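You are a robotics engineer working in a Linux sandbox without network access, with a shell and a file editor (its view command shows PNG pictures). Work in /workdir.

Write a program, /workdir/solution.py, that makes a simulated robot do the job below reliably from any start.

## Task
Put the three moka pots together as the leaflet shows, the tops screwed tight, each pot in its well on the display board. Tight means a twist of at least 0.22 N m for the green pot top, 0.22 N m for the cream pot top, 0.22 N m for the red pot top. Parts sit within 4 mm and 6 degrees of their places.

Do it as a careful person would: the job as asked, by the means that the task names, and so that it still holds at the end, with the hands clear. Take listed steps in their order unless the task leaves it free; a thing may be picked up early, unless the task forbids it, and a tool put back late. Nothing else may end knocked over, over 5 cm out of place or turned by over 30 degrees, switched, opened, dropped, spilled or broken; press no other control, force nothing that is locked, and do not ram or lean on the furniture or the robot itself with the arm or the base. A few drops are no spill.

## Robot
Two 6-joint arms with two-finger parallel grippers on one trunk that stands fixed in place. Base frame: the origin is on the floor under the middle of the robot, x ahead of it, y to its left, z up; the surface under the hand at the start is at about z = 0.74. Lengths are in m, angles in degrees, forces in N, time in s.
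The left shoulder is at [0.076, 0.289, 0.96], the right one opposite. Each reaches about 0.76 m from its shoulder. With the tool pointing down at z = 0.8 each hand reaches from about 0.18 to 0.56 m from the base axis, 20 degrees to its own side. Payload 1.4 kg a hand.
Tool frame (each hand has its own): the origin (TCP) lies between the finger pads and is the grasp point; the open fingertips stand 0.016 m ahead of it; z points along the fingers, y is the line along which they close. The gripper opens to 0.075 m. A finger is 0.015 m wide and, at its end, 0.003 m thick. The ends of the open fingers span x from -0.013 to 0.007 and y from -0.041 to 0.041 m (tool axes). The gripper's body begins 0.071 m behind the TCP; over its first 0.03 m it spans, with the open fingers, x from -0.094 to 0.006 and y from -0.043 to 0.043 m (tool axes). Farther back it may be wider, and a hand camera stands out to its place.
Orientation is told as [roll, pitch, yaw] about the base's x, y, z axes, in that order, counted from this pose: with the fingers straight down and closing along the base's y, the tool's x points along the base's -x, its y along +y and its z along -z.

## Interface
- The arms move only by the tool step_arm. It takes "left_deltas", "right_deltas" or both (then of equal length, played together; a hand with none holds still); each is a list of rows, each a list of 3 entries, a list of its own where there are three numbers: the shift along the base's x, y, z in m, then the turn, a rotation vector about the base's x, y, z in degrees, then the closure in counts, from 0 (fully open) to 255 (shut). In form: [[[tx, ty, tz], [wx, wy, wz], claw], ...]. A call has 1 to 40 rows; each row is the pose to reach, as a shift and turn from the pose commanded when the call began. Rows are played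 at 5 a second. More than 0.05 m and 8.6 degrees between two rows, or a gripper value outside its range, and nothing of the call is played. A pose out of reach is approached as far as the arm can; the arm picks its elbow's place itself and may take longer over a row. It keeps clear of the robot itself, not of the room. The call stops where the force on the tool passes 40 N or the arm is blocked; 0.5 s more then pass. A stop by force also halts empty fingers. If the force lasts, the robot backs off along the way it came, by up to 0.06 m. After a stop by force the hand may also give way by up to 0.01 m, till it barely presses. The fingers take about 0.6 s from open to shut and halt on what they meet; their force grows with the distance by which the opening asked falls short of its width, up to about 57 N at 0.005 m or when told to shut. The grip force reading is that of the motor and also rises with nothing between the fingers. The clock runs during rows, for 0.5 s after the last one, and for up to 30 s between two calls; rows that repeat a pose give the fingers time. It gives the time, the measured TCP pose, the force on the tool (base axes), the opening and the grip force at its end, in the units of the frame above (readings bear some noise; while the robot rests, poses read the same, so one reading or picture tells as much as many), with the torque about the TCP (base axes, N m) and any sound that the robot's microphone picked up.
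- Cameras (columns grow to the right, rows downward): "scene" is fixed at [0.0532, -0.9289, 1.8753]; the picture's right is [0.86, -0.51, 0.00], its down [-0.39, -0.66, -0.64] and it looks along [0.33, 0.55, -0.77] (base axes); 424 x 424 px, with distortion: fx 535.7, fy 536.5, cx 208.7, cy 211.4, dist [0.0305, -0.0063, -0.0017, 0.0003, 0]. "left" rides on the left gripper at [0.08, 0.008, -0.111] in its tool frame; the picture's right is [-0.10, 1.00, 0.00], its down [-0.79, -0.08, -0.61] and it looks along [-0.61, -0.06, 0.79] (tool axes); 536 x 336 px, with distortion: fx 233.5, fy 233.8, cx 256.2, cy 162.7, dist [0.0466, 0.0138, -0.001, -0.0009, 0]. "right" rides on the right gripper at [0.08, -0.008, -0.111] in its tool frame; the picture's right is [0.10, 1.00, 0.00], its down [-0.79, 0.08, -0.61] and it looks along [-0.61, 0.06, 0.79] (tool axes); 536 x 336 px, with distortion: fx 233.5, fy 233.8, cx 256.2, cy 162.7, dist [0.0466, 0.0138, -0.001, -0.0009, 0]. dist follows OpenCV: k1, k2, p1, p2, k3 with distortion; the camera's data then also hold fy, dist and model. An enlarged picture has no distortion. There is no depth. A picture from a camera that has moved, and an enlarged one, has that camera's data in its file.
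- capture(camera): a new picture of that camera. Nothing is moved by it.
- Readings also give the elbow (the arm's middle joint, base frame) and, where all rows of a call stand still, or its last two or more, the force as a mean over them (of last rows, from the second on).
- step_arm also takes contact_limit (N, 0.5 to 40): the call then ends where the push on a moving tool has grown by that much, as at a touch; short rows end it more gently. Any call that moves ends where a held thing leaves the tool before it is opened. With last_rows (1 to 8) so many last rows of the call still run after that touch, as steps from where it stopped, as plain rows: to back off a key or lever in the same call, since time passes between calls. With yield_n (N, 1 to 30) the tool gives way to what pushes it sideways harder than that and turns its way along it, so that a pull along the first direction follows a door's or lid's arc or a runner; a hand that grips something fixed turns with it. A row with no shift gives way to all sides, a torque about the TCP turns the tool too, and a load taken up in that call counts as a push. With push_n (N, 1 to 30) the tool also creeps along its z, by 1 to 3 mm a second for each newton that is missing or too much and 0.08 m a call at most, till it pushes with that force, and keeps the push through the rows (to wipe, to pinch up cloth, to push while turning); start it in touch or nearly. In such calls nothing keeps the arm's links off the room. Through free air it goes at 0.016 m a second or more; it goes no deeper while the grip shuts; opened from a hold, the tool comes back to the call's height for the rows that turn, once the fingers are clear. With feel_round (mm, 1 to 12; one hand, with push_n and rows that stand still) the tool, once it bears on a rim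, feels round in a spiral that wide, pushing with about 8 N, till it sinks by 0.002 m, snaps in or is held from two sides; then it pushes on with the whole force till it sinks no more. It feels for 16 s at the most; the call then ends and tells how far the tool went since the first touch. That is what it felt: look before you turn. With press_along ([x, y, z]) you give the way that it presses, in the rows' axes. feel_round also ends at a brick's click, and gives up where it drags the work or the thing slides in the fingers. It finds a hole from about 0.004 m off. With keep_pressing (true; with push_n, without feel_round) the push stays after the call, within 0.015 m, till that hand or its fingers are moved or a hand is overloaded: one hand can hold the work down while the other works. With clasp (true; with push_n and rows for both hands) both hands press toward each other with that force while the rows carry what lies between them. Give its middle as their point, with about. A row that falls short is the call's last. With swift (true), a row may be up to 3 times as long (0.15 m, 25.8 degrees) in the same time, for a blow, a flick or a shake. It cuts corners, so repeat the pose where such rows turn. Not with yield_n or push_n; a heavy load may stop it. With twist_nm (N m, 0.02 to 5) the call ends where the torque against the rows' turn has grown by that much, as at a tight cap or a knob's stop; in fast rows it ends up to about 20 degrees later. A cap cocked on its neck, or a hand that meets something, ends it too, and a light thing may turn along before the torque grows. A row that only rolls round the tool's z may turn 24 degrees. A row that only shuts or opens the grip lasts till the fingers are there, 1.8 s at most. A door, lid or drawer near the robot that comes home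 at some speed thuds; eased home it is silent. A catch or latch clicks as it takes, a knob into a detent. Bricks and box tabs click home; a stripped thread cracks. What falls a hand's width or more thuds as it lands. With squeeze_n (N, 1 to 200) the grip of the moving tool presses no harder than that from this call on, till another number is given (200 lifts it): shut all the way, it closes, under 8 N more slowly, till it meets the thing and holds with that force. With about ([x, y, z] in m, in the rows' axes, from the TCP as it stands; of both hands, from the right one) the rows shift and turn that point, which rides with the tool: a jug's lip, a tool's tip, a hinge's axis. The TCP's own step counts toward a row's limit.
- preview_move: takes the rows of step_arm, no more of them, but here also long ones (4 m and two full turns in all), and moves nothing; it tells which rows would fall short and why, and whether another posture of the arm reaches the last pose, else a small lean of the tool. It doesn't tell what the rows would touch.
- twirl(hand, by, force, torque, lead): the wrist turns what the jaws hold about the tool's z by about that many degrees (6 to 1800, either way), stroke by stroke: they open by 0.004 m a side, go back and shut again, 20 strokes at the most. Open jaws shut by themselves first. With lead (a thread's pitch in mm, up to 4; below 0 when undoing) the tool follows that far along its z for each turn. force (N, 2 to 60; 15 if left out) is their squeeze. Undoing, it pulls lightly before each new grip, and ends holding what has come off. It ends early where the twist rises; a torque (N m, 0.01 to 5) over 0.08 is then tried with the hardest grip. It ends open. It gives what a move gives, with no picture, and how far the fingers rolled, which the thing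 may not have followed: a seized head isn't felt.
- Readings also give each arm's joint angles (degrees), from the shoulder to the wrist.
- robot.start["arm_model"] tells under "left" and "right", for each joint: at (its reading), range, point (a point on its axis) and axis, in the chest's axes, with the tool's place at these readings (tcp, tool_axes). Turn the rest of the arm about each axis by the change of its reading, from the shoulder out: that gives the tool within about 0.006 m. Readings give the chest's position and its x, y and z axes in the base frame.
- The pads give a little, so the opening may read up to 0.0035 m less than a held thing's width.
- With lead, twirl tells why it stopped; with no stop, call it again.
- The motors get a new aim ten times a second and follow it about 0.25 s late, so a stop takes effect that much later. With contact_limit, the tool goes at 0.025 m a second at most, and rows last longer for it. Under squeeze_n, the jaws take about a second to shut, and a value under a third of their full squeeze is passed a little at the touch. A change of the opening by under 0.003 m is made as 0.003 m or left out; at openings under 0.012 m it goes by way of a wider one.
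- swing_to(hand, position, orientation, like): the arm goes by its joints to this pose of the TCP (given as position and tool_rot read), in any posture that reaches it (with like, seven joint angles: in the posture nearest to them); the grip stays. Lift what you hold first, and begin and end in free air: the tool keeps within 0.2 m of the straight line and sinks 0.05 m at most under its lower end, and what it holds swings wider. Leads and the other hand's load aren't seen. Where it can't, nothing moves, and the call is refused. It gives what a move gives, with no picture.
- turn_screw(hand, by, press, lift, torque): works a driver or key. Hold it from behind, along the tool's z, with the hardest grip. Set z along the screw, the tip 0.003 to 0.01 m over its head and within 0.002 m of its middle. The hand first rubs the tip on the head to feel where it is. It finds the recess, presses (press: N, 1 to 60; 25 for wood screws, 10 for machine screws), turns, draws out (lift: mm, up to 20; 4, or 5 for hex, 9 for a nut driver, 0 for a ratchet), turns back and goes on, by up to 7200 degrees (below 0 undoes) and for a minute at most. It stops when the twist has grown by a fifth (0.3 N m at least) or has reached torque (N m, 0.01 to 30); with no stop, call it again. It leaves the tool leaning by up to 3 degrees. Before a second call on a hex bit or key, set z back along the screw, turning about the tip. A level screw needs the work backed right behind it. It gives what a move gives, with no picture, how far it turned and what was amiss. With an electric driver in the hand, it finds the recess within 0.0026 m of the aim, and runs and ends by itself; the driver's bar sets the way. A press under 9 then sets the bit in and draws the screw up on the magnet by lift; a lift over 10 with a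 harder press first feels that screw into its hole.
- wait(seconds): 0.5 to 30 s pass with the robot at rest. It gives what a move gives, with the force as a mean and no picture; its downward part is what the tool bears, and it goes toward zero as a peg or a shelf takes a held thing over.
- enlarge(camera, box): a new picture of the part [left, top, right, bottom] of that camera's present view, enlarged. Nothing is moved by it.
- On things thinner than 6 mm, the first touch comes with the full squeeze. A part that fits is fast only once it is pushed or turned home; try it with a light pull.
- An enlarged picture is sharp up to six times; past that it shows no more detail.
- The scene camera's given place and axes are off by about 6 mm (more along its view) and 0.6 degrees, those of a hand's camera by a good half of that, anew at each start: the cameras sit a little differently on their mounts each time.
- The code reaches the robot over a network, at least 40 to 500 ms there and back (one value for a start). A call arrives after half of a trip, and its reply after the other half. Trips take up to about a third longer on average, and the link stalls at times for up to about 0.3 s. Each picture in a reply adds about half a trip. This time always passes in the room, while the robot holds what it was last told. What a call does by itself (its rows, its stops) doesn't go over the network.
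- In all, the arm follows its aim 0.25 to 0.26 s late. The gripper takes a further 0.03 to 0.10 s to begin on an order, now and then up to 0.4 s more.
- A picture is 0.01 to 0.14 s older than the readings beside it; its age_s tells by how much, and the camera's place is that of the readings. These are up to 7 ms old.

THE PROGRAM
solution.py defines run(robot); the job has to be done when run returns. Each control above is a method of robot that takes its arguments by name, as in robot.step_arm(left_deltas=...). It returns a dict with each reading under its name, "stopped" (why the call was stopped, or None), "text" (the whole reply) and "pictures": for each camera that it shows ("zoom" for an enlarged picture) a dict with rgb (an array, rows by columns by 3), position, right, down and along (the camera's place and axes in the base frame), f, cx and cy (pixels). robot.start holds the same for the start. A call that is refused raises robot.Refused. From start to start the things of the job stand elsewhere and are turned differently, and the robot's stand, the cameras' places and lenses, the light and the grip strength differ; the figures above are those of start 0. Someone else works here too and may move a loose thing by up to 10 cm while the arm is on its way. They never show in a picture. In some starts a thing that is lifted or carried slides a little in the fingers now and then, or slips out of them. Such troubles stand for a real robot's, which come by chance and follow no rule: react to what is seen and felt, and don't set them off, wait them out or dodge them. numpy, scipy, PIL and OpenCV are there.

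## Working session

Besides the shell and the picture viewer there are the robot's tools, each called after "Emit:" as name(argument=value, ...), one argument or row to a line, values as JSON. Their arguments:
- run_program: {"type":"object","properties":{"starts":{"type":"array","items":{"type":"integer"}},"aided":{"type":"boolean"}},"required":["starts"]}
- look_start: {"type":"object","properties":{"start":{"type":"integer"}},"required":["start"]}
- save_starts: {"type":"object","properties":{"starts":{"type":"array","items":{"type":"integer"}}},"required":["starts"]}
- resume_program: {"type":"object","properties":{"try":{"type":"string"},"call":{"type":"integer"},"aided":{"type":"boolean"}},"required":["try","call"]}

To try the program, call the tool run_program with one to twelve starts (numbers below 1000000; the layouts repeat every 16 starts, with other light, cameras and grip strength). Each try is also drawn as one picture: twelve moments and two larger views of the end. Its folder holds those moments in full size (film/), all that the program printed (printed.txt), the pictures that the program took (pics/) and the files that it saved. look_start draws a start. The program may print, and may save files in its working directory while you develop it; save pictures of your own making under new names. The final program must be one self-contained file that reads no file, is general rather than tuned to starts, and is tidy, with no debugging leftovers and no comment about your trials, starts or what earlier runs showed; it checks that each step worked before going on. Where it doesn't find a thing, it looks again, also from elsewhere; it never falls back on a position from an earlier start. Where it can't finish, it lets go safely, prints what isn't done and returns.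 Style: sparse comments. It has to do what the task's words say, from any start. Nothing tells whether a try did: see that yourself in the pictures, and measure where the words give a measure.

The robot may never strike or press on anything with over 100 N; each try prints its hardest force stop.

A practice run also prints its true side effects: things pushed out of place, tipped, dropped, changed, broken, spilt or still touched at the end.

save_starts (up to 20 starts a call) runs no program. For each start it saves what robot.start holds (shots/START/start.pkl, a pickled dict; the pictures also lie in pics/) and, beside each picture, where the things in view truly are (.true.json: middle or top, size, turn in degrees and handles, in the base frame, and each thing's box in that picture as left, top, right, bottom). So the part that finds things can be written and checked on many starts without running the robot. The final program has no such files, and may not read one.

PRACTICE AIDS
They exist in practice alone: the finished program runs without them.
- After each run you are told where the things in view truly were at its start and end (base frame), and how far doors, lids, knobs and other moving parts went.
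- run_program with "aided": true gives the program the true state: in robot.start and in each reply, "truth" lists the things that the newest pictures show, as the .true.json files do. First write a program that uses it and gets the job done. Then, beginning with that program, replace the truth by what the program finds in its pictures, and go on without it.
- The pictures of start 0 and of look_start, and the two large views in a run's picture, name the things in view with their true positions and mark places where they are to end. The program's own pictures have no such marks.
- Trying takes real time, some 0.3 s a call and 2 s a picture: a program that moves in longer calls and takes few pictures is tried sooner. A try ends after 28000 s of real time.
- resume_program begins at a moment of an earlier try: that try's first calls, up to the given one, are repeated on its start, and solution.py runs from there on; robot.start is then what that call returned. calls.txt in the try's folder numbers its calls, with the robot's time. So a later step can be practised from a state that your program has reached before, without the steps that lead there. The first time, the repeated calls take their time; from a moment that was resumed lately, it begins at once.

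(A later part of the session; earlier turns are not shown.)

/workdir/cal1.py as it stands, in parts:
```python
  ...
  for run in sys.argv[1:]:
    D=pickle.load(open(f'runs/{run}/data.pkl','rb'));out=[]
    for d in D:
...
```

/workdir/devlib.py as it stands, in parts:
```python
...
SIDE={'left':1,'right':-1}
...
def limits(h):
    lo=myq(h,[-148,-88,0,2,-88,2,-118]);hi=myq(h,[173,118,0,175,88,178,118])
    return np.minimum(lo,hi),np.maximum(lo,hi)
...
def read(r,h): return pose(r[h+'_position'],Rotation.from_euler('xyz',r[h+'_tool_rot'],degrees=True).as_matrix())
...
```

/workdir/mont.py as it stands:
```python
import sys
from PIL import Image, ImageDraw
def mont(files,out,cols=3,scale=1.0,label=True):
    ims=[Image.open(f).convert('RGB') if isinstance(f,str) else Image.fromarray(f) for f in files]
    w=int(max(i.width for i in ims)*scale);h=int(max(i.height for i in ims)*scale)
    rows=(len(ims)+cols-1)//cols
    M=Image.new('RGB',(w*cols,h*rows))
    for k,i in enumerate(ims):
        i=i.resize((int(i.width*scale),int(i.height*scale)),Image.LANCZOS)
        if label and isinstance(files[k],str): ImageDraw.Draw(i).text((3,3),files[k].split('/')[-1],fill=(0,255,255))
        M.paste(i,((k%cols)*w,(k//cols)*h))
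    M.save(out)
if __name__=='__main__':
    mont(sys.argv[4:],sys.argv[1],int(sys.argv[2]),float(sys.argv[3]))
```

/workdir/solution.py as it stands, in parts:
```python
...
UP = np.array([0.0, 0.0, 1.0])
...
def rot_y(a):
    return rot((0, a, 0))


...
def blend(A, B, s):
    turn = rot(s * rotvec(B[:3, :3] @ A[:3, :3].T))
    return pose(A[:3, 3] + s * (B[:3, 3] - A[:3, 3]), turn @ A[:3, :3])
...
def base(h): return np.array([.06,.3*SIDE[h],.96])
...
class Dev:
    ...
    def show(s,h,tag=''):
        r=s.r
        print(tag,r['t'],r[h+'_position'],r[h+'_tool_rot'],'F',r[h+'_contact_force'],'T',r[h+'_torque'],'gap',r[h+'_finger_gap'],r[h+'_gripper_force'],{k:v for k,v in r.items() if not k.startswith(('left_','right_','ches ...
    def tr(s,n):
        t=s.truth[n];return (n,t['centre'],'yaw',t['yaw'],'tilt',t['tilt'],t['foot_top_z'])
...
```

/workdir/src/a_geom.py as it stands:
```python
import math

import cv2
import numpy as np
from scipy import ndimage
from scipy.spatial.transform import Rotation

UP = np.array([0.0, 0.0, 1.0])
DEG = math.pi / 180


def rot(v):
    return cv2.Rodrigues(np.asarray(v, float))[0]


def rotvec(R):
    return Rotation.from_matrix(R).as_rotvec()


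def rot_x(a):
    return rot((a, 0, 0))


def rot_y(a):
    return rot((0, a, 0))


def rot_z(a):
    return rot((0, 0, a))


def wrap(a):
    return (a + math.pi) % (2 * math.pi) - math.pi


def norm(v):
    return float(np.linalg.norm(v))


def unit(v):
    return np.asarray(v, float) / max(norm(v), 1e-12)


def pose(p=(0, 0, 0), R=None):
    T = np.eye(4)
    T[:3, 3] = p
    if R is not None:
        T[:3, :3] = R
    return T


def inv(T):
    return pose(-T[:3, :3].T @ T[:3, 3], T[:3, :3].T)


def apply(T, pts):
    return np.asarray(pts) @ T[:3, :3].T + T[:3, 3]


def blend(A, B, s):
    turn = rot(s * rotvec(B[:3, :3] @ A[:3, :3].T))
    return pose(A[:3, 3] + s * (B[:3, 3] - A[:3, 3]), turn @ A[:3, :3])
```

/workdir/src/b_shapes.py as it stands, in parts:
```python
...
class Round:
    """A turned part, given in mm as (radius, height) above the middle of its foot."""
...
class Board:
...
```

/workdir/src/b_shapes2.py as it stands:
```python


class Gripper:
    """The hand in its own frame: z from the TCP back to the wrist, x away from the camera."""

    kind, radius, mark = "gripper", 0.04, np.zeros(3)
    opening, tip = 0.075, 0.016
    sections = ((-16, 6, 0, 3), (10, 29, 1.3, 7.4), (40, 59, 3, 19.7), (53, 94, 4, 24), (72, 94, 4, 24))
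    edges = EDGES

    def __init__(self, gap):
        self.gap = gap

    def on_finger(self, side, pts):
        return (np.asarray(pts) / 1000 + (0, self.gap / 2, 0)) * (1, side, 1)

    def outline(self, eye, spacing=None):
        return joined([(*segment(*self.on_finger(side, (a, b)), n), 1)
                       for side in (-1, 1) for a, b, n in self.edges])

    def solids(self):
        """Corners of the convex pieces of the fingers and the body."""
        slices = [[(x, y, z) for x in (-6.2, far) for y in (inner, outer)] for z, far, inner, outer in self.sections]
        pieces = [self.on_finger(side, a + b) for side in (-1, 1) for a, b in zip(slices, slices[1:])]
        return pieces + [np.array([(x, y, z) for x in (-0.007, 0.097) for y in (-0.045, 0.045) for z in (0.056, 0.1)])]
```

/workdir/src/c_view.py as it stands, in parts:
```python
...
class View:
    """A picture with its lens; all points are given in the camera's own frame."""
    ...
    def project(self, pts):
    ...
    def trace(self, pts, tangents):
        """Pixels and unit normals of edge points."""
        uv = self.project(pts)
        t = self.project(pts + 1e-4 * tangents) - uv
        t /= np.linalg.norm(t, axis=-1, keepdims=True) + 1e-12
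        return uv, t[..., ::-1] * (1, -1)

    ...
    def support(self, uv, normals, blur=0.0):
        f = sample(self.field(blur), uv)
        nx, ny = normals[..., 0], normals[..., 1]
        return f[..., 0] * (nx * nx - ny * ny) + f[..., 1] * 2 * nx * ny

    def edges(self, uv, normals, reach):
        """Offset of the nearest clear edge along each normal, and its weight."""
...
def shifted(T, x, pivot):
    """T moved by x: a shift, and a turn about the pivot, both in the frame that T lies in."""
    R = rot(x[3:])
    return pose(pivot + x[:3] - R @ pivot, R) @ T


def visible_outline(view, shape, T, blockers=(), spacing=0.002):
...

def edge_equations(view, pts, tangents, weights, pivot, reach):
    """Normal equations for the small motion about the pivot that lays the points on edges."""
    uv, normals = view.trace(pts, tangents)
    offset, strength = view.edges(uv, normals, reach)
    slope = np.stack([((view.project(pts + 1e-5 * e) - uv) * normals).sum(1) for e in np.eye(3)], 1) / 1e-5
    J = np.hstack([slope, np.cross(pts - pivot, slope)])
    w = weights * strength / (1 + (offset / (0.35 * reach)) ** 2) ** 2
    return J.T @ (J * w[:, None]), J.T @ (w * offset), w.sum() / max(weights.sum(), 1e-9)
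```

View /workdir/start0/pics/000_scene.png

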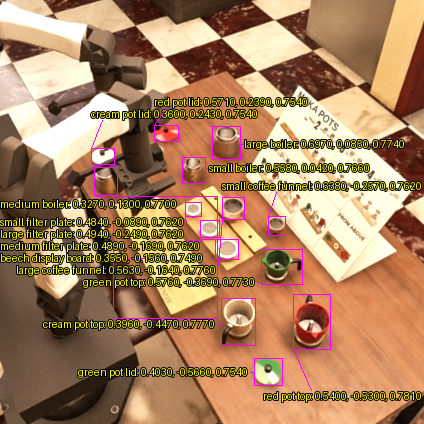

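```bash
cd /workdir && python - <<'E'
s=open('src/b_shapes2.py').read()
s=s.replace("    edges = EDGES\n","""    edges = (((-6.2, 3.4, -13), (-6.2, 6.9, 7), 12), ((-6.2, 8.5, 13), (-6.2, 19.75, 40), 16),
             ((-3, 0, -15.7), (3, 0, -15.7), 3), ((9, 0.1, -11.8), (23, 0.25, 4.45), 10),
             ((-5.8, 0.6, -16.4), (-5.8, 1.9, -16.4), 4))
""")
open('src/b_shapes2.py','w').write(s)
E
cat > src/d_model.py <<'E'


# ---------------------------------------------------------------- estimation

def spread(*sigmas):
    """Covariance of a pose from three sigmas in mm and three in degrees."""
    return np.diag((np.array(sigmas, float) * ([0.001] * 3 + [DEG] * 3)) ** 2)


def motion(A, B, point):
    """The small motion about a point that takes pose A to pose B."""
    M = B @ inv(A)
    return np.concatenate([apply(M, point) - point, rotvec(M[:3, :3])])


def twice(R):
    return np.kron(np.eye(2), R)


def lever(arm):
    """Carries a small motion over to a pivot that lies farther by this arm."""
    M = np.eye(6)
    M[:3, 3:] = np.cross(np.eye(3), arm).T
    return M


class Filter:
    """One Kalman filter over the errors of the arms, the cameras and the things."""

    def __init__(self):
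        self.cov = np.zeros((0, 0))
        self.slots = {}

    def reset(self, owner, cov):
        if owner not in self.slots:
            self.slots[owner] = slice(len(self.cov), len(self.cov) + len(cov))
            self.cov = np.pad(self.cov, (0, len(cov)))
        s = self.slots[owner]
        self.cov[s] = self.cov[:, s] = 0
        self.cov[s, s] = cov

    def loosen(self, owner, cov):
        self.cov[self.slots[owner], self.slots[owner]] += cov

    def slope(self, frame, against, point):
        """How the motion of one frame against another depends on all errors."""
        J = np.zeros((6, len(self.cov)))
        for sign, f in ((1, frame), (-1, against)):
            while f is not None:
                J[:, self.slots[f]] += sign * f.slope(point)
                f = f.parent
        return J

    def update(self, J, information, pull):
        gain = self.cov @ J.T @ np.linalg.inv(np.eye(len(J)) + information @ J @ self.cov @ J.T)
        self.cov -= gain @ information @ J @ self.cov
        self.cov = (self.cov + self.cov.T) / 2
        change = gain @ pull
        for owner, s in self.slots.items():
            owner.correct(change[s])


class Frame:
    """An uncertain pose, in the room or riding on another frame."""

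    def __init__(self, estimate, shape=None):
        self.estimate, self.shape = estimate, shape
        self.local, self.parent = None, None
        self.mark = np.zeros(3) if shape is None else shape.mark

    def put(self, local, cov, parent=None):
        self.local, self.parent = local, parent
        self.estimate.reset(self, cov)
        return self

    @property
    def pose(self):
        return self.local if self.parent is None else self.parent.pose @ self.local

    @property
    def at(self):
        return self.pose[:3, 3]

    def slope(self, point):
        M = lever(point - apply(self.pose, self.mark))
        return M if self.parent is None else M @ twice(self.parent.pose[:3, :3])

    def correct(self, x):
        self.local = shifted(self.local, x, apply(self.local, self.mark))


class Chain:
    """The links of an arm, and the errors by which the hand's true pose differs from its reading."""

    parent = None
    axes = np.array([(0, 0, 1), (0, 1, 0), (0, 1, 0), (0, 1, 0), (1, 0, 0), (0, 0, 1)], float)
    links = np.array([(0, 0, 0), (0.02, 0, 0), (0, 0, 0.264), (0.245, 0, 0.06), (0, 0, -0.074), (0, 0, 0)])
    wrist = np.array([0.044, 0, 0.1663])
    sigmas = np.concatenate([[0.0045] * 3, [0.001] * 18, DEG * np.array(
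        [2, 2, 2, 2, 2, 4] + [0.15] * 6 + [0, 1, 1, 10, 10, 0] + [0.8, 0.8])])

    def __init__(self, estimate, side, chest):
        self.base = np.asarray(chest) + (0.06, 0.3 * side, 0)
        ends = DEG * np.array([[148 * side, -88, -62, -178, -88, -118], [-173 * side, 118, 85, -2, 88, 118]])
        ends[:, 3] += 90 * DEG
        self.low, self.high = ends.min(0), ends.max(0)
        self.errors = np.zeros(len(self.sigmas))
        self.angles, self.pose, self.slopes = None, None, None
        estimate.reset(self, np.diag(self.sigmas ** 2))

    def frames(self, q, shifts=np.zeros((7, 3)), lean=(0, 0)):
        out = [pose(self.base, rot((*lean, 0)))]
        for link, shift, axis, angle in zip(self.links, shifts, self.axes, q):
            out.append(out[-1] @ pose(link + shift, rot(axis * angle)))
        return out[1:] + [out[-1] @ pose(shifts[6] - self.wrist)]

    def solve(self, T):
        """Joint angles of a pose as it is read; None if it is too far."""
        w = apply(T, self.wrist) - self.base
        swing = math.atan2(w[1], w[0])
        M = rot_z(-swing) @ T[:3, :3]
        pitch = math.atan2(M[0, 2], M[2, 2])
        upper, fore, drop = self.links[2, 2], norm(self.links[3]), -self.links[4, 2]
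        r, z = norm(w[:2]) - self.links[1, 0] + drop * math.sin(pitch), w[2] + drop * math.cos(pitch)
        d = math.hypot(r, z)
        if not 0.05 < d < upper + fore:
            return None
        shoulder = math.atan2(r, z) - math.acos((upper ** 2 + d * d - fore ** 2) / (2 * upper * d))
        elbow = (math.asin((upper ** 2 + fore ** 2 - d * d) / (2 * upper * fore))
                 + math.atan2(self.links[3, 2], self.links[3, 0]))
        return np.array([swing, shoulder, elbow, pitch - shoulder - elbow,
                         -math.asin(np.clip(M[1, 2], -1, 1)), math.atan2(M[1, 0], M[1, 1])])

    def truly(self, q, errors=None):
        shifts, offsets, gains, sags, lean = np.split(self.errors if errors is None else errors, (21, 27, 33, 39))
        frames = np.array(self.frames(q))
        axes = np.einsum("kij,kj->ki", frames[:6, :3, :3], self.axes)
        loads = np.cross(axes, apply(frames[6], (0.044, 0, 0.1)) - frames[:6, :3, 3])[:, 2]
        return self.frames(q + offsets + gains * q + sags * loads, shifts.reshape(7, 3), lean)[6]

    def reading_for(self, T):
        """The pose to command so that the hand truly gets to T; None if it is too far."""
        aim = T
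        for _ in range(4):
            q = self.solve(aim)
            if q is None:
                return None
            aim = aim @ inv(self.truly(q)) @ T
        return aim

    def set(self, q):
        self.angles, self.pose, self.slopes = q, self.truly(q), None

    def slope(self, point):
        if self.slopes is None:
            self.slopes = np.array([motion(self.pose, self.truly(self.angles, self.errors + e), self.pose[:3, 3])
                                    for e in 1e-5 * np.eye(len(self.errors))]).T / 1e-5
        return lever(point - self.pose[:3, 3]) @ self.slopes

    def correct(self, x):
        self.errors += x
        self.pose = self.truly(self.angles)


def search(view, pts, tangents, weights, pivot, cov, step=1.5):
    """The likely motion about the pivot that lays the outline best on the picture's edges."""
    pick = slice(None, None, max(1, len(pts) // 120))
    pts, tangents, weights = pts[pick], tangents[pick], weights[pick] / weights[pick].sum()
    values, vectors = np.linalg.eigh(cov)
    root = vectors * np.sqrt(np.maximum(values, 0))
    J = edge_slopes(view, pts, tangents, pivot)[2] @ root
    values, vectors = np.linalg.eigh(2 * J.T @ (J * weights[:, None]))
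    pixels, ways = np.sqrt(np.maximum(values[3:], 1e-9)), (root @ vectors[:, 3:]).T
    best, extent, pitch = np.zeros(3), 3.5 * pixels, step
    while np.prod(2 * (extent // pitch) + 1) > 6000:
        pitch *= 1.2
    while True:
        axes = [np.arange(-(e // pitch), e // pitch + 1) * pitch / p for e, p in zip(extent, pixels)]
        grid = best + np.stack(np.meshgrid(*axes), -1).reshape(-1, 3)
        x = grid @ ways
        R = Rotation.from_rotvec(x[:, 3:]).as_matrix().transpose(0, 2, 1)
        traced = view.trace((pts - pivot) @ R + (pivot + x[:, :3])[:, None], tangents @ R)
        score = view.support(*traced, round(0.6 * pitch, 1)) @ weights
        best = grid[(score * np.exp(-0.015 * (grid ** 2).sum(1))).argmax()]
        if pitch <= step:
            return best @ ways
        extent, pitch = np.minimum(extent, 1.5 * pitch), max(step, pitch / 2.5)


def fit(view, shape, T, cov, blockers=()):
    """Lays a shape that is expected at T (camera frame) on the picture.

    Gives its motion, the information and pull of its edges, their quality and the share of it in view.
    """
    pivot = apply(T, shape.mark)
    spacing = float(np.clip(3 * norm(pivot) / view.focal[0], 0.001, 0.003))
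    pts, tangents, weights, share = visible_outline(view, shape, T, blockers, spacing)
    if len(pts) < 20:
        return None
    x = search(view, pts, tangents, weights, pivot, cov)
    for reaches in ((3, 2.2), (1.8, 1.5, 1.5)):
        placed = shifted(T, x, pivot)
        pts, tangents, weights, share = visible_outline(view, shape, placed, blockers, spacing)
        if len(pts) < 20:
            return None
        for reach in reaches:
            M = shifted(T, x, pivot) @ inv(placed)
            outline = apply(M, pts), tangents @ M[:3, :3].T
            information, pull = edge_equations(view, *outline, weights, pivot + x[:3], reach)
            pull = pull + information @ x
            x = cov @ np.linalg.solve(np.eye(6) + information @ cov, pull)
    quality = float(view.support(*view.trace(*outline)) @ weights / weights.sum())
    return x, information, pull, quality, share
E
python - <<'E'
s=open('/workdir/src/c_view.py').read()
i=s.index('def edge_equations')
s=s[:i]+'''def edge_slopes(view, pts, tangents, pivot):
    """Pixels and normals of edge points, and how they move along these with a motion about the pivot."""
    uv, normals = view.trace(pts, tangents)
    slope = np.stack([((view.project(pts + 1e-5 * e) - uv) * normals).sum(1) for e in np.eye(3)], 1) / 1e-5
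    return uv, normals, np.hstack([slope, np.cross(pts - pivot, slope)])


def edge_equations(view, pts, tangents, weights, pivot, reach):
    """Normal equations for the small motion about the pivot that lays the points on edges."""
    uv, normals, J = edge_slopes(view, pts, tangents, pivot)
    offset, strength = view.edges(uv, normals, reach)
    w = weights * strength / (1 + (offset / (0.35 * reach)) ** 2) ** 2
    return J.T @ (J * w[:, None]), J.T @ (w * offset)
'''
open('/workdir/src/c_view.py','w').write(s)
E
python - <<'E'
import pickle,sys
sys.path.insert(0,'/workdir')
from devlib import *
for h in SIDE: print(np.round(np.array(limits(h))/DEG))
d=pickle.load(open('/workdir/shots/0/start.pkl','rb'))
print([k for k in d]); print(d['arm_model']['left'])
for k in range(16):
    d=pickle.load(open(f'/workdir/shots/{k}/start.pkl','rb'));print(k,[d[x] for x in d if 'chest' in x and 'pos' in x],d['left_position'],d['right_position'])
E
cat cal2.py | head -30
```

```text
[[-173.  -88.  -88. -178.  -88. -118.]
 [ 148.  118.   85.   -2.   88.  118.]]
[[-148.  -88.  -88. -178.  -88. -118.]
 [ 173.  118.   85.   -2.   88.  118.]]
['stopped', 'text', 't', 'left_position', 'left_tool_rot', 'left_contact_force', 'left_torque', 'left_finger_gap', 'left_gripper_force', 'left_joint angles', 'left_elbow', 'right_position', 'right_tool_rot', 'right_contact_force', 'right_torque', 'right_finger_gap', 'right_gripper_force', 'right_joint angles', 'right_elbow', 'chest position', 'chest axes', 'pictures', 'arm_model']
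{'at': [34.43, 21.71, 0.0, 83.37, 74.72, 90.34, 34.15], 'range': [[-148.0, 173.0], [-88.0, 118.0], [0.0, 0.0], [2.0, 175.0], [-88.0, 88.0], [2.0, 178.0], [-118.0, 118.0]], 'point': [[0.06, 0.3, -0.0409], [0.0765, 0.2887, 0.0], [0.0765, 0.2887, 0.0], [0.157, 0.2335, 0.2453], [0.365, 0.0909, 0.2395], [0.3978, 0.0684, 0.1656], [0.3655, 0.0909, 0.1302]], 'axis': [[0.0, 0.0, -1.0], [0.5654, 0.8248, 0.0], [0.0, 0.0, 0.0], [0.5654, 0.8248, 0.0], [0.5654, 0.8248, 0.0], [0.8248, -0.5654, 0.0034], [-0.0062, -0.003, 1.0]], 'slides': [False, False, False, False, False, False, False], 'tcp': [0.3223, 0.0915, -0.0011], 'tool_axes': [[-1.0, 0.0048, -0.0062], [0.0048, 1.0, 0.0031], [0.0062, 0.003, -1.0]]}
0 [[-0.0, 0.0001, 0.9601]] [0.3224, 0.0914, 0.9588] [0.2763, -0.1873, 1.0163]
1 [[-0.0001, 0.0002, 0.96]] [0.2978, 0.1494, 1.0028] [0.2608, -0.4608, 0.9582]
2 [[0.0, 0.0, 0.96]] [0.2851, 0.1724, 1.0181] [0.3225, -0.086, 0.9592]
3 [[-0.0001, -0.0001, 0.96]] [0.3097, 0.1242, 1.0092] [0.2545, -0.4687, 1.0008]
4 [[-0.0001, -0.0001, 0.9599]] [0.3129, 0.1159, 0.9592] [0.3016, -0.5492, 0.959]
5 [[0.0001, -0.0001, 0.96]] [0.304, 0.1377, 0.9592] [0.2949, -0.1553, 1.0181]
6 [[-0.0001, 0.0001, 0.9601]] [0.2567, 0.0956, 1.0076] [0.2996, -0.145, 1.021]
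7 [[0.0002, 0.0001, 0.96]] [0.3401, 0.2003, 0.9593] [0.2815, -0.4333, 1.0079]
8 [[0.0, -0.0, 0.9602]] [0.3438, 0.1945, 0.9599] [0.2782, -0.4392, 0.9597]
9 [[-0.0002, 0.0001, 0.9602]] [0.3378, 0.2031, 0.9602] [0.2861, -0.4224, 0.9581]
10 [[0.0, 0.0001, 0.9601]] [0.3129, 0.1169, 0.9975] [0.346, -0.1893, 0.9602]
11 [[0.0001, 0.0001, 0.9598]] [0.35, 0.1857, 0.9588] [0.2659, -0.4583, 0.9803]
12 [[-0.0002, 0.0002, 0.9601]] [0.2738, 0.1913, 1.0288] [0.298, -0.3968, 0.9557]
13 [[-0.0, -0.0001, 0.9602]] [0.2658, 0.0676, 0.9959] [0.2496, -0.4764, 0.9856]
14 [[-0.0, -0.0001, 0.9601]] [0.2725, 0.2866, 0.9586] [0.3024, -0.3891, 0.9576]
15 [[-0.0001, -0.0, 0.96]] [0.341, 0.1979, 0.959] [0.2925, -0.4138, 0.9581]
from cal1 import *
from scipy.optimize import least_squares
import sys
def torques(h,q,load=0):
    F=frames(h,q)
    ms=[(1,1.24,(0,0,.13)),(2,.85,(.12,0,.054)),(3,.46,(.005,0,-.054)),(4,.35,(.036,0,0)),(5,.55,(-.005,0,-.07))]
    ax=[(0,0,1),(0,1,0),(0,1,0),(0,1,0),(1,0,0),(0,0,1)]
    return np.array([sum(np.cross(apply(F[k],c)-F[j][:3,3],(0,0,-9.8*m))@(F[j][:3,:3]@ax[j]) for k,m,c in ms if k>=j) for j in range(6)])
for run in sys.argv[1:]:
  out=pickle.load(open(f'tmp/cal_{run}.pkl','rb'))
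  for h in SIDE:
    o=[x for x in out if x[0]==h]
    Xs=[inv(read(x[4],h))@x[3] for x in o];X=pose(np.mean([x[:3,3] for x in Xs],0),Rotation.from_matrix([x[:3,:3] for x in Xs]).mean().as_matrix())
    Q=np.array([ik(h,x[3]@inv(X)) for x in o]);tau=np.array([torques(h,q) for q in Q])
    dirs=np.sign(np.diff(Q,axis=0,prepend=Q[:1]))*(np.abs(np.diff(Q,axis=0,prepend=Q[:1]))>.02)
    for mode in range(3):
      def res(x):
        r=[]
        for q,t,dr,ob in zip(Q,tau,dirs,o):
            qq=q+x[:6]*DEG
            if mode>=1: qq=qq+x[12:18]*t*DEG
            if mode>=2: qq=qq+x[18:24]*dr*DEG
            Hm=fk(h,qq)@pose(x[6:9]/1e3,rot(x[9:12]*DEG));Ht=ob[1]@inv(X)
            Ra=rot_z(q[0])
            r.append(np.r_[(Ht[:3,3]-Hm[:3,3])@Ra*1e3,rotvec(Ht[:3,:3]@Hm[:3,:3].T)@Ra/DEG*4])
        return np.array(r)
      pri=np.r_[[2]*6,[3]*3,[.5]*3,[.1,.1,.1,.5,.5,.5],[.5]*6]
      x=least_squares(lambda x:np.r_[res(x).ravel()/.7,x/pri],np.zeros(24),loss='soft_l1').x
      r=res(x)
      print(run,h,mode,'rms',np.sqrt((r**2).mean(0))/(1,1,1,4,4,4),*(('\n    off',x[:6],'cam',x[6:12],'\n    sag',x[12:18],'play',x[18:]) if mode==2 else ()))
```

```bash
cd /workdir && sed -i '/ends\[:, 3\] += 90 \* DEG/d' src/d_model.py && cat > src/e_camera.py <<'E'


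class Camera(Frame):
    def __init__(self, estimate, robot, name):
        super().__init__(estimate)
        self.robot, self.name = robot, name
        self.fingers = None

    def picture(self, box=None):
        if box is None:
            return self.masked(View(self.robot.capture(camera=self.name)["pictures"][self.name]))
        return self.masked(View(self.robot.enlarge(camera=self.name, box=[int(b) for b in box])["pictures"]["zoom"]))

    def masked(self, view):
        if self.fingers is not None:
            self.measure(view, self.fingers)
            cover = np.zeros(view.clear.shape, np.uint8)
            for corners in self.fingers.shape.solids():
                uv = view.project(apply(inv(self.local), corners))
                cv2.fillConvexPoly(cover, cv2.convexHull(np.round(uv).astype(np.int32)), 1)
            view.clear *= 1 - cv2.dilate(cover, np.ones((5, 5), np.uint8))
        return view

    def expectation(self, thing, point=None):
        J = twice(self.pose[:3, :3].T) @ self.estimate.slope(
            thing, self, apply(thing.pose, thing.mark) if point is None else point)
        return J, J @ self.estimate.cov @ J.T

    def in_view(self, view, things):
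        """The things that reach into the picture, each with its pose and with what may hide it."""
        back = inv(self.pose)
        poses = {t: back @ t.pose for t in things}
        marks = {t: apply(T, t.mark) for t, T in poses.items()}
        sizes = {t: math.hypot(t.shape.radius, t.shape.height) / norm(marks[t]) for t in things}
        found = []
        for t in things:
            outside = np.abs(view.project(marks[t]) - view.size / 2) - view.size / 2
            if marks[t][2] > 0.03 and outside.max() < view.focal[0] * t.shape.radius / marks[t][2]:
                near = [o for o in things if o is not t and norm(unit(marks[o]) - unit(marks[t])) < sizes[o] + sizes[t]]
                found.append((t, poses[t], [(o.shape, poses[o]) for o in near]))
        return found

    def align(self, view, things):
        """A first, coarse fit of the camera to all that it sees."""
        found = self.in_view(view, things)
        outlines = [visible_outline(view, t.shape, T, blockers) for t, T, blockers in found]
        if sum(len(o[0]) for o in outlines) < 40:
            return
        pts, tangents, weights = (np.concatenate([o[k] for o in outlines]) for k in range(3))
        pivot = pts.mean(0)
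        J = sum(self.expectation(f[0], apply(self.pose, pivot))[0] * len(o[0]) for f, o in zip(found, outlines)) / len(pts)
        cov = J @ self.estimate.cov @ J.T
        slopes = edge_slopes(view, pts, tangents, pivot)[2]
        information = slopes.T @ slopes / len(pts)
        if np.trace(information @ cov) > 3 ** 2:
            x = search(view, pts, tangents, weights, pivot, cov, 400)
            self.estimate.update(J, information / 2, information @ x / 2)

    def measure(self, view, thing, blockers=()):
        """Fits one thing and, if the fit is credible, learns from it."""
        J, cov = self.expectation(thing)
        T = inv(self.pose) @ thing.pose
        floor = spread(0.15, 0.15, 0.5, 0.3, 0.3, 0.3) * max(1.0, norm(T[:3, 3]) / view.focal[0] / 0.0005) ** 2
        result = fit(view, thing.shape, T, cov + 4 * floor, blockers)
        if result is None:
            return Sight(0.0, 0.0, False)
        _, information, pull, quality, share = result
        damping = np.linalg.inv(np.eye(6) + information @ floor)
        information, pull = damping @ information, damping @ pull
        x = np.linalg.solve(information + np.linalg.inv(100 * (cov + floor)), pull)
        surprise = x @ np.linalg.solve(np.eye(6) + information @ cov, information @ x)
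        credible = quality > 0.25 and share > 0.2 and surprise < 40
        if credible:
            self.estimate.update(J, information, pull)
        self.debug = (x, surprise)
        return Sight(quality, share, credible)

    def observe(self, view, things):
        self.align(view, [t for t in things if t.parent is None])
        found = self.in_view(view, things)
        found.sort(key=lambda f: -f[0].shape.radius / norm(f[1][:3, 3]))
        return {thing: self.measure(view, thing, blockers) for thing, _, blockers in found}
E
sed -i 's/^def search(view, pts, tangents, weights, pivot, cov, step=1.5):/def search(view, pts, tangents, weights, pivot, cov, count=120, step=1.5):/; s|max(1, len(pts) // 120))|max(1, len(pts) // count))|' src/d_model.py
sed -i 's/^import math$/import math\nfrom collections import namedtuple/' src/a_geom.py
sed -i 's/^class Camera(Frame):/Sight = namedtuple("Sight", "quality share credible")\n\n\nclass Camera(Frame):/' src/e_camera.py
cat > off.py <<'E'
import glob,pickle,time,sys,json
for f in sorted(glob.glob('/workdir/src/*.py')): exec(compile(open(f).read(),f,'exec'))
from mont import mont
np.set_printoptions(precision=2,suppress=True,linewidth=190)
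def tsize(n): return 0 if ('small' in n or 'green' in n) else 1 if ('medium' in n or 'cream' in n) else 2
def tshape(n): return Board() if 'board' in n else Round(n.split()[-1],tsize(n))
def tpose(t):
    c=np.array(t['centre']);c[2]=t['foot_top_z'][0];R=rot_z(t['yaw']*DEG)
    if 'pot top' in t['name']: c-=R@(.011,0,0)
    return pose(c,R)
def rd(r,h): return pose(r[h+'_position'],Rotation.from_euler('xyz',r[h+'_tool_rot'],degrees=True).as_matrix())
def draw(view,pts,im=None,s=1,col=(0,255,255)):
    if im is None: im=cv2.resize(view.rgb.astype(np.uint8),None,fx=s,fy=s,interpolation=cv2.INTER_CUBIC)
    for u in np.round((view.project(pts)+.5)*s-.5).astype(int):
        if 0<=u[0]<im.shape[1] and 0<=u[1]<im.shape[0]: im[u[1],u[0]]=col
    return im
E
cat > t1.py <<'E'
from off import *
run=sys.argv[1];k=int(run.split('start')[1]);st=pickle.load(open(f'shots/{k}/start.pkl','rb'))
D=pickle.load(open(f'runs/{run}/data.pkl','rb'))
E=Filter();ch={};cams={}
for h,s in (('left',1),('right',-1)):
    c=ch[h]=Chain(E,s,(0,0,.96));c.set(c.solve(rd(st,h)))
    cams[h]=Camera(E,None,h).put(inv(rd(st,h))@View(st['pictures'][h]).given,spread(2.7,2.7,3,.25,.25,.25),c)
    cams[h].fingers=Frame(E,Gripper(.075)).put(np.eye(4),spread(0,0,0,0,0,0),c)
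rng=np.random.default_rng(0);things=[];true={}
for t in json.load(open(f'shots/{k}/pics/000_scene.true.json'))['things']:
    f=Frame(E,tshape(t['name']));true[f]=tpose(t)
    f.put(pose(rng.normal(0,.002,3)*(1,1,0))@tpose(t),spread(2,2,.3,.05,.05,.5 if 'board' in t['name'] else 0));things.append(f)
for d in D:
    h=d['cam']
    if h=='scene': continue
    t0=time.time();ch[h].set(ch[h].solve(rd(d['r'],h)));cams[h].fingers.shape.gap=d['r'][h+'_finger_gap']
    v=cams[h].masked(View(d['pic']));line='f%.0f'%cams[h].debug[1]
    cams[h].align(v,things)
    for t,_,b in sorted(cams[h].in_view(v,things),key=lambda f:-f[0].shape.radius/norm(f[1][:3,3])):
        cams[h].debug=(np.zeros(6),0);s=cams[h].measure(v,t,b)
        if s.share>.2: line+=' |%s %.2f %.1f %.0f'%(t.shape.name[0]+t.shape.kind[:3],s.quality,s.share,cams[h].debug[1])
    print(h[0],'Z' if d['box'] else ' ','%.1fs'%(time.time()-t0),line)
print(np.array([(f.at-true[f][:3,3])*1e3 for f in things]).T)
E
python t1.py 004_start0
```

```text
l   1.5s f1 |clid 1.04 1.0 1 |mboi 0.62 1.0 1 |sboi 0.58 1.0 1 |mfun 0.67 1.0 2 |spla 0.71 0.4 1
l   0.3s f0 |dboa 0.93 0.4 1 |mboi 0.66 1.0 2 |clid 1.05 1.0 1 |rlid 0.76 1.0 1 |lfun 0.63 1.0 1 |mpla 0.69 1.0 3 |spla 0.75 1.0 2 |sfun 0.59 1.0 4
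l   0.3s f0 |dboa 0.91 0.7 2 |mboi 0.63 1.0 1 |clid 1.04 1.0 1 |rlid 0.76 0.7 0 |sboi 0.57 1.0 2 |mfun 0.67 1.0 1 |lpla 0.69 1.0 2 |lfun 0.57 0.4 0 |mpla 0.80 1.0 2 |spla 0.71 0.8 2 |gtop 0.78 0.7 3 |sfun 0.46 0.4 1
l   0.2s f0 |dboa 0.91 0.8 5 |mboi 0.70 0.7 1 |lfun 0.74 1.0 0 |spla 0.91 1.0 1 |mpla 0.80 0.9 1 |lpla 0.70 0.6 1 |gtop 0.73 1.0 3 |rtop 0.60 0.4 1 |sfun 0.72 0.8 0
l   0.3s f0 |dboa 0.91 0.8 13 |mboi 0.69 0.2 3 |lfun 0.81 1.0 8 |spla 0.95 1.0 9 |mpla 0.87 1.0 5 |lpla 0.75 0.8 6 |gtop 0.76 1.0 9 |rtop 0.63 0.6 4 |sfun 0.77 0.5 3
l   0.2s f0 |dboa 0.99 0.6 22 |mboi 0.77 0.5 3 |lfun 0.80 1.0 9 |spla 0.69 1.0 9 |mpla 0.87 0.8 4 |lpla 0.81 0.5 4 |gtop 0.77 1.0 6 |rtop 0.65 0.9 6
l   0.2s f1 |dboa 0.89 1.0 5 |sboi 0.68 0.4 2 |lfun 0.61 0.8 0 |spla 0.82 1.0 2 |mpla 0.62 0.7 1 |lpla 0.60 0.6 2 |ctop 0.62 1.0 2 |rtop 0.55 0.7 26 |sfun 0.55 1.0 2
l   0.2s f0 |dboa 0.86 1.0 3 |lboi 0.67 0.4 4 |sboi 0.66 1.0 4 |lfun 0.64 0.2 1 |lpla 0.58 1.0 3 |mpla 0.57 1.0 1 |spla 0.70 1.0 1 |ctop 0.60 1.0 2 |rtop 0.46 1.0 52 |gtop 0.70 0.8 9
l   0.2s f0 |dboa 0.94 0.9 5 |lfun 0.72 0.8 1 |mpla 0.72 0.7 2 |lpla 0.54 0.7 3 |spla 0.54 1.0 1 |ctop 0.57 0.6 3 |rtop 0.49 0.2 4 |sfun 0.51 0.7 0
l   0.2s f0 |dboa 0.83 0.8 1 |mboi 0.89 0.4 1 |lboi 0.61 0.3 1 |mfun 0.91 0.6 1 |sboi 0.58 1.0 2 |lfun 0.52 0.3 1 |spla 0.60 0.9 2 |mpla 0.56 1.0 2 |lpla 0.52 1.0 3 |ctop 0.46 0.3 1 |gtop 0.43 0.3 0
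l   0.2s f0 |dboa 0.92 0.8 3 |sboi 0.74 0.4 1 |lfun 0.76 0.4 2 |mpla 0.66 0.7 2 |lpla 0.58 1.0 2 |spla 0.52 1.0 2 |ctop 0.55 0.4 1 |gtop 0.80 0.7 4
l   0.2s f0 |dboa 0.92 0.8 0 |sboi 0.68 0.9 0 |spla 0.81 0.9 0 |mpla 0.62 0.8 2 |lpla 0.55 1.0 4 |ctop 0.47 0.7 2 |gtop 0.61 1.0 5 |rtop 0.48 0.3 4 |glid 0.12 0.4 2
l   0.2s f0 |dboa 0.94 0.8 8 |lboi 0.68 0.8 2 |sboi 0.64 1.0 2 |lfun 0.54 0.5 1 |lpla 0.60 1.0 5 |mpla 0.75 1.0 4 |spla 0.70 0.9 3 |ctop 0.52 0.4 5 |rtop 0.51 0.3 2 |gtop 0.67 1.0 4 |sfun 0.59 0.7 1
l   0.2s f1 |dboa 0.93 0.8 10 |lboi 0.65 1.0 7 |sboi 0.65 1.0 3 |mfun 0.87 1.0 1 |lpla 0.60 1.0 7 |lfun 0.63 1.0 4 |mpla 0.76 1.0 5 |spla 0.78 1.0 3 |gtop 0.62 0.7 4 |sfun 0.46 1.0 1
l   0.3s f0 |dboa 0.99 0.8 7 |rlid 0.92 0.6 2 |mfun 0.88 1.0 2 |mpla 0.81 0.4 5 |spla 0.70 1.0 3 |ctop 0.65 0.4 2 |rtop 0.73 0.8 3
l   0.2s f0 |dboa 0.78 0.9 15 |sboi 0.55 0.5 2 |mpla 0.73 1.0 11 |rlid 0.27 0.3 4 |lfun 0.59 0.8 8 |ctop 0.62 0.3 4 |spla 0.72 1.0 5 |mfun 0.78 0.8 3 |rtop 0.68 0.7 2
l   0.2s f0 |dboa 1.08 0.3 2 |mboi 0.67 1.0 4 |sboi 0.56 1.0 2 |mpla 0.70 1.0 1 |clid 0.98 1.0 4 |lfun 0.85 0.8 1 |spla 0.87 1.0 1 |mfun 0.72 0.9 1
r   1.4s f6 |dboa 0.94 0.9 0 |ctop 0.57 1.0 1 |rtop 0.74 0.3 1 |glid 0.84 1.0 12 |lpla 0.87 0.3 0 |gtop 0.59 1.0 6 |lboi 0.62 1.0 4 |mpla 0.77 1.0 2 |sboi 0.57 1.0 2 |spla 0.52 1.0 1
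r   0.4s f1 |dboa 0.97 1.0 1 |ctop 0.56 1.0 2 |rtop 0.67 0.7 4 |lpla 0.69 1.0 1 |glid 0.89 1.0 0 |gtop 0.61 1.0 5 |lfun 0.53 0.5 0 |mpla 0.77 0.4 1 |sboi 0.56 1.0 3 |rlid 0.57 1.0 0 |spla 0.70 0.7 1 |mfun 0.68 1.0 1 |sfun 0.53 0.8 0
r   0.4s f0 |dboa 0.96 1.0 4 |mboi 0.59 1.0 0 |ctop 0.62 1.0 1 |lpla 0.66 0.3 1 |rtop 0.61 0.7 2 |clid 0.98 1.0 2 |mpla 0.77 1.0 1 |lfun 0.61 1.0 1 |rlid 0.56 1.0 0 |gtop 0.73 0.3 5 |spla 0.82 1.0 0 |mfun 0.63 1.0 2 |sfun 0.43 0.3 0
r   0.2s f0 |dboa 0.92 0.6 3 |spla 0.86 1.0 2 |mpla 0.82 1.0 1 |lfun 0.66 1.0 0 |lpla 0.55 0.8 3 |ctop 0.61 1.0 4 |gtop 0.77 0.6 5 |rtop 0.52 0.3 1 |sfun 0.64 0.7 4
r   0.2s f0 |dboa 1.07 0.4 5 |lpla 0.47 0.9 2 |ctop 0.65 0.7 0 |gtop 0.68 1.0 1 |sfun 0.75 0.7 2
r   0.3s f1 |dboa 1.01 0.6 6 |lpla 0.57 1.0 1 |mpla 0.57 0.9 1 |sboi 0.67 0.7 3 |lfun 0.77 0.3 0 |ctop 0.54 0.3 1 |spla 0.92 1.0 1 |gtop 0.64 0.2 0 |glid 0.64 0.4 0 |sfun 0.60 0.4 1
r   0.3s f0 |dboa 1.00 0.5 1 |lpla 0.52 1.0 1 |lfun 0.79 1.0 0 |mpla 0.59 1.0 0 |sboi 0.68 0.4 1 |gtop 0.66 1.0 4 |spla 0.95 1.0 0
r   0.3s f1 |dboa 1.02 0.6 3 |ctop 0.60 1.0 1 |lpla 0.61 1.0 2 |mpla 0.85 0.9 3 |lboi 0.64 1.0 2 |rtop 0.69 0.2 7 |sboi 0.62 1.0 1 |gtop 0.62 0.8 3 |spla 0.91 1.0 2 |glid 0.84 0.8 0 |sfun 0.56 1.0 1
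r   0.4s f1 |dboa 1.01 0.8 1 |ctop 0.66 1.0 0 |mboi 0.63 0.7 2 |lpla 0.58 0.7 0 |rtop 0.69 0.6 3 |mpla 0.83 1.0 1 |lfun 0.69 1.0 2 |gtop 0.65 0.6 2 |sboi 0.57 0.4 1 |clid 0.94 0.3 1 |rlid 0.58 1.0 1 |spla 0.87 0.8 1 |mfun 0.70 1.0 1 |sfun 0.55 0.9 0
r   0.3s f1 |dboa 1.01 0.7 12 |lpla 0.84 0.8 2 |mpla 0.94 1.0 2 |gtop 0.73 0.9 2 |lfun 0.58 0.5 1 |mboi 0.62 0.8 1 |spla 0.85 1.0 1 |clid 0.89 0.7 1
r   0.3s f0 |dboa 0.97 0.9 2 |ctop 0.75 0.4 3 |lpla 0.88 1.0 3 |gtop 0.72 0.6 4 |mpla 0.69 0.7 1 |clid 1.00 0.4 1 |mfun 0.64 0.7 0
r   0.2s f0 |dboa 0.98 0.7 9 |lpla 0.92 0.9 8 |gtop 0.67 1.0 7 |lfun 0.60 0.6 7 |mpla 0.89 1.0 10 |spla 0.77 1.0 6 |sfun 0.56 0.8 4
r   0.1s f1 |dboa 1.00 0.6 7 |mpla 0.86 1.0 4 |lfun 0.85 1.0 5 |lboi 0.70 0.9 3 |spla 0.84 0.5 1
r   0.2s f0 |dboa 0.90 0.7 5 |lpla 0.82 0.7 3 |gtop 0.65 1.0 5 |mpla 0.76 1.0 3 |sfun 0.61 1.0 2 |spla 0.64 1.0 2
r   0.1s f0 |dboa 0.98 0.9 1 |lpla 0.74 1.0 1 |lfun 0.70 1.0 2 |lboi 0.67 0.3 5 |mpla 0.70 0.9 1 |spla 0.49 0.7 0 |sfun 0.71 1.0 2
r   0.2s f1 |dboa 0.96 0.8 1 |lpla 0.76 1.0 1 |lfun 0.73 1.0 0 |mpla 0.73 0.7 0 |lboi 0.74 0.5 2 |sfun 0.73 1.0 2 |spla 0.48 0.4 1
r   0.2s f1 |dboa 0.97 0.7 6 |lpla 0.57 1.0 6 |lfun 0.81 1.0 14 |mpla 0.54 1.0 7 |sboi 0.61 1.0 3 |spla 0.45 0.9 4 |rlid 0.67 1.0 8
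[[-0.09 -0.67  0.63  0.75  0.54 -0.69  0.3   0.47  0.79 -0.79  0.3   0.14  0.4   0.78 -0.12  0.15]
 [ 0.29 -0.12  0.33 -0.09 -0.82 -0.53  0.23 -0.09  0.3   0.14 -0.73  0.21  0.28 -0.79  1.24 -0.39]
 [ 0.24 -0.43  0.17 -0.02  0.02 -0.13  0.02 -0.05 -0.01 -0.29  0.34  0.12  0.18 -0.4   0.18  0.08]]
```

```bash
cd /workdir && cat > src/f_arm.py <<'E'


# ---------------------------------------------------------------- the arms

def reading(reply, side):
    return pose(reply[side + "_position"], Rotation.from_euler("xyz", reply[side + "_tool_rot"], True).as_matrix())


def distance(A, B, shift, turn):
    """The way from A to B, counted in steps of this shift (m) or turn (degrees)."""
    return max(norm(B[:3, 3] - A[:3, 3]) / shift, norm(rotvec(B[:3, :3] @ A[:3, :3].T)) / DEG / turn)


class Arm:
    def __init__(self, robot, estimate, name):
        self.robot, self.name, self.side = robot, name, 1 if name == "left" else -1
        self.chain = Chain(estimate, self.side, robot.start["chest position"])
        self.fingers = Frame(estimate, Gripper(Gripper.opening)).put(np.eye(4), np.zeros((6, 6)), self.chain)
        self.note(robot.start)
        self.command, self.claw = self.read, 0
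        mount = inv(self.read) @ View(robot.start["pictures"][name]).given
        self.camera = Camera(estimate, robot, name).put(mount, spread(2.7, 2.7, 3, 0.25, 0.25, 0.25), self.chain)
        self.camera.fingers = self.fingers

    def note(self, reply):
        self.reply = reply
        self.read = reading(reply, self.name)
        self.force = np.array(reply[self.name + "_contact_force"])
        self.torque = np.array(reply[self.name + "_torque"])
        self.gap = self.fingers.shape.gap = reply[self.name + "_finger_gap"]
        self.chain.set(self.chain.solve(self.read))

    @property
    def pose(self):
        return self.chain.pose

    def play(self, aims, **options):
        """Plays poses, given as they are read, as rows; tells why it stopped early."""
        for k in range(0, len(aims), 40):
            rows = [[(T[:3, 3] - self.command[:3, 3]).tolist(),
                     (rotvec(T[:3, :3] @ self.command[:3, :3].T) / DEG).tolist(), self.claw] for T in aims[k:k + 40]]
            reply = self.robot.step_arm(**{self.name + "_deltas": rows}, **options)
            self.note(reply)
            self.command = aims[k:k + 40][-1]
            if reply["stopped"]:
                self.command = self.read
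                return reply["stopped"]
        return None

    def line(self, aim, shift=0.03, turn=7, **options):
        n = max(1, math.ceil(distance(self.command, aim, shift, turn)))
        return self.play([blend(self.command, aim, (i + 1) / n) for i in range(n)], **options)

    def move(self, T, shift=0.03, turn=7, **options):
        return self.line(self.chain.reading_for(T), shift, turn, **options)

    def swing(self, T):
        q0, q1, n = self.chain.solve(self.command), self.chain.solve(self.chain.reading_for(T)), 1
        while True:
            aims = [self.chain.frames(q0 + (q1 - q0) * i / n)[6] for i in range(n + 1)]
            worst = max(distance(a, b, 0.04, 8) for a, b in zip(aims, aims[1:]))
            if worst < 1:
                return self.play(aims[1:])
            n = math.ceil(n * worst + 0.01)

    def nudge(self, T, shift=0.01, turn=3, **options):
        """Moves by what is left from where the hand is to T."""
        aim = self.chain.reading_for(T)
        return self.line(pose(self.command[:3, 3] + aim[:3, 3] - self.read[:3, 3],
                              aim[:3, :3] @ self.read[:3, :3].T @ self.command[:3, :3]), shift, turn, **options)

    def grip(self, gap, rows=1, **options):
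        self.claw = int(np.clip(round(255 * (1 - gap / Gripper.opening)), 0, 255))
        return self.play([self.command] * rows, **options)
E
cat > xlib.py <<'E'

import pickle
np.set_printoptions(precision=2,suppress=True,linewidth=190)
def tsize(n): return 0 if ('small' in n or 'green' in n) else 1 if ('medium' in n or 'cream' in n) else 2
def tshape(n): return Board() if 'board' in n else Round(n.split()[-1],tsize(n))
def tpose(t):
    c=np.array(t['centre']);c[2]=t['foot_top_z'][0];R=rot_z(t['yaw']*DEG)
    if 'pot top' in t['name']: c-=R@(.011,0,0)
    return pose(c,R)
def hp(p,yaw,tilt=0): return pose(p,rot_z(yaw)@rot_y(-tilt))
def up(T,d): return pose((0,0,d))@T
def yaw_of(T): return math.atan2(-T[0,1],T[1,1])
class Spy:
    def __init__(s,robot): s.r=robot;s.start=robot.start;s.Refused=robot.Refused;s.truth={};s.n=0;s.note(s.start)
    def note(s,r):
        t=r.get('truth')
        if t:
            for x in (t['things'] if isinstance(t,dict) else t): s.truth[tshape(x['name']).name]=x
        return r
    def __getattr__(s,k):
        def f(**kw):
            s.n+=1;return s.note(getattr(s.r,k)(**kw))
        return f
class X:
    def __init__(s,robot,state=None):
        s.robot=robot=Spy(robot);s.E=E=Filter();s.L=Arm(robot,E,'left');s.R=Arm(robot,E,'right');s.T={}
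        if state is None: s.robot.capture(camera='scene')
        for sh in [Board()]+[Round(k,i) for k in KINDS for i in range(3)]:
            s.T[sh.name]=Frame(E,sh).put(tpose(robot.truth[sh.name]) if state is None else np.eye(4),spread(1,1,.3,.05,.05,.5 if sh.kind=='board' else 0))
        if state:
            E.cov=state['cov']
            for a,(e,m,c) in zip((s.L,s.R),state['arms']): a.chain.errors=e;a.camera.local=m;a.claw=c;a.note(robot.start)
            for n,(l,p) in state['T'].items(): s.T[n].local=l;s.T[n].parent={0:None,1:s.L.chain,2:s.R.chain}[p]
    def save(s,name):
        pickle.dump(dict(cov=s.E.cov,arms=[(a.chain.errors,a.camera.local,a.claw) for a in (s.L,s.R)],T={n:(t.local,0 if t.parent is None else 1 if t.parent is s.L.chain else 2) for n,t in s.T.items()}),open(name+'.pkl','wb'));print('SAVED',name,'call',s.robot.n)
    def look(s,a,*names,zoom=False):
        v=a.camera.picture([135,15,403,183] if zoom else None);r=a.camera.observe(v,list(s.T.values()))
        for n in names:
            t=s.T[n];tr=s.robot.truth[n];g=r.get(t)
            print('  see',n,g and '%.2f %.2f %s'%g,'est',t.at*1e3,'tilt %.1f'%(math.acos(min(1,t.pose[2,2]))/DEG),'true',tpose(tr)[:3,3]*1e3,'tilt',tr['tilt'],'yaw',tr['yaw'])
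        return r
    def show(s,a,tag):
        r=a.reply
        print(tag,'#%d t%.0f'%(s.robot.n,r['t']),'at',a.pose[:3,3]*1e3,'lag',(a.read[:3,3]-a.command[:3,3])*1e3,rotvec(a.read[:3,:3]@a.command[:3,:3].T)/DEG,'F',a.force,'T',a.torque,'gap %.1f'%(a.gap*1e3),r[a.name+'_gripper_force'],{k:v for k,v in r.items() if not k.startswith(('left_','right_','chest','left joints','right joints')) and k not in('t','text','pictures','truth','arm_model') and v} or '')
    def heading(s,a,p): return math.atan2(p[1]-a.chain.base[1],p[0]-a.chain.base[0])
    def over(s,a,T):
        if a.pose[2,3]<.9: a.move(up(a.pose,.93-a.pose[2,3]))
        a.swing(up(T,max(0,.93-T[2,3])));a.move(T)
    def pick(s,a,n,z,open_=.075,squeeze=25,yaw=None,tilt=0):
        t=s.T[n];yaw=s.heading(a,t.at) if yaw is None else yaw
        G=lambda:hp(t.at+(0,0,z),yaw,tilt)@pose((0,0,.016))
        s.over(a,up(G(),.07));s.E.loosen(t,spread(25,25,0,0,0,0));s.look(a,n);a.grip(open_)
        a.move(up(G(),t.shape.height-z+.008));s.look(a,n,zoom=True)
        a.nudge(G());s.show(a,'down');print('  miss',(a.pose[:3,3]-G()[:3,3])*1e3)
        if norm(a.pose[:3,3]-G()[:3,3])>.0006: a.nudge(G());print('  miss',(a.pose[:3,3]-G()[:3,3])*1e3)
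        a.grip(0,squeeze_n=squeeze);s.show(a,'shut')
        t.put(inv(a.pose)@t.pose,spread(1.5,1.5,1,2,3,0),a.chain)
        a.move(up(a.pose,.06),.015);s.show(a,'lift');s.look(a,n,zoom=True);print('  in hand',t.local[:3,3]*1e3)
    def hand_for(s,a,n,p,yaw):
        t=s.T[n];R=t.local[:3,:3];ax=R[:,2];c=np.cross(ax,UP);M=rot(unit(c)*math.asin(norm(c)))
        M=rot_z(yaw-yaw_of(M))@M
        return pose(p-M@t.local[:3,3],M)
    def place(s,a,n,on,off,hover,short=0,yaw=None,open_=.075):
        t=s.T[n];P=lambda:apply(s.T[on].pose,off);yaw=s.heading(a,P()) if yaw is None else yaw
        G=lambda d:s.hand_for(a,n,P()+(0,0,d),yaw)
        s.over(a,G(hover+.04));s.look(a,n,on)
        a.move(G(hover),.02);s.look(a,n,on)
        a.nudge(G(hover-.002));print('  miss',(t.at-P())*1e3)
        a.nudge(G(short),.004);s.show(a,'set');print('  miss',(t.at-P())*1e3);s.look(a,n,on,zoom=True)
        s.release(a,n,P(),open_)
    def release(s,a,n,p,open_=.075):
        a.grip(open_);s.show(a,'open');s.T[n].put(pose(p),spread(1.5,1.5,1.5,2,2,0))
        a.move(up(a.pose,.04),.015);s.look(a,n,zoom=True)
    def park(s,a):
        if a.pose[2,3]<.9: a.move(up(a.pose,.93-a.pose[2,3]))
        a.swing(a.chain.frames(np.radians([60*a.side,-15,25,-10,0,0]))[6])
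E
cat > mk.sh <<'E'
#!/bin/bash
# mk.sh exp.py [state.pkl]
cd /workdir; (cat src/[a-f]_*.py xlib.py; if [ -n "$2" ]; then python -c "
import base64,zlib;print('import base64,zlib\nSTATE=pickle.loads(zlib.decompress(base64.b64decode(%r)))'%base64.b64encode(zlib.compress(open('$2','rb').read())))"; else echo STATE=None; fi; cat "$1") > solution.py
E
python - <<'E'
import json
for k in (4,5,7):
    print(k,[(t['name'].replace('coffee ','').replace('filter ','').replace('pot ',''),t['centre'][:2]) for t in json.load(open(f'/workdir/shots/{k}/pics/000_scene.true.json'))['things']])
E
```

```text
4 [('beech display board', [0.304, -0.147]), ('small boiler', [0.521, 0.077]), ('small funnel', [0.535, -0.191]), ('small plate', [0.467, -0.029]), ('green lid', [0.396, -0.614]), ('medium boiler', [0.299, 0.13]), ('medium funnel', [0.541, -0.031]), ('medium plate', [0.464, -0.109]), ('cream lid', [0.305, 0.3]), ('large boiler', [0.421, 0.189]), ('large funnel', [0.538, -0.111]), ('large plate', [0.461, -0.189]), ('red lid', [0.472, 0.331]), ('green top', [0.462, -0.324]), ('cream top', [0.315, -0.439]), ('red top', [0.535, -0.494])]
5 [('beech display board', [0.335, -0.109]), ('small boiler', [0.465, 0.115]), ('small funnel', [0.562, -0.204]), ('small plate', [0.461, -0.04]), ('green lid', [0.284, -0.394]), ('medium boiler', [0.306, 0.158]), ('medium funnel', [0.562, -0.096]), ('medium plate', [0.461, -0.12]), ('cream lid', [0.301, 0.278]), ('large boiler', [0.431, 0.234]), ('large funnel', [0.575, 0.161]), ('large plate', [0.461, -0.2]), ('red lid', [0.574, 0.328]), ('green top', [0.535, -0.319]), ('cream top', [0.401, -0.441]), ('red top', [0.547, -0.458])]
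7 [('beech display board', [0.275, -0.072]), ('small boiler', [0.43, 0.15]), ('small funnel', [0.479, -0.171]), ('small plate', [0.431, -0.001]), ('green lid', [0.257, -0.494]), ('medium boiler', [0.344, 0.286]), ('medium funnel', [0.536, 0.084]), ('medium plate', [0.418, -0.08]), ('cream lid', [0.301, 0.397]), ('large boiler', [0.473, 0.315]), ('large funnel', [0.541, 0.167]), ('large plate', [0.406, -0.159]), ('red lid', [0.441, 0.436]), ('green top', [0.394, -0.516]), ('cream top', [0.308, -0.375]), ('red top', [0.465, -0.3])]
```

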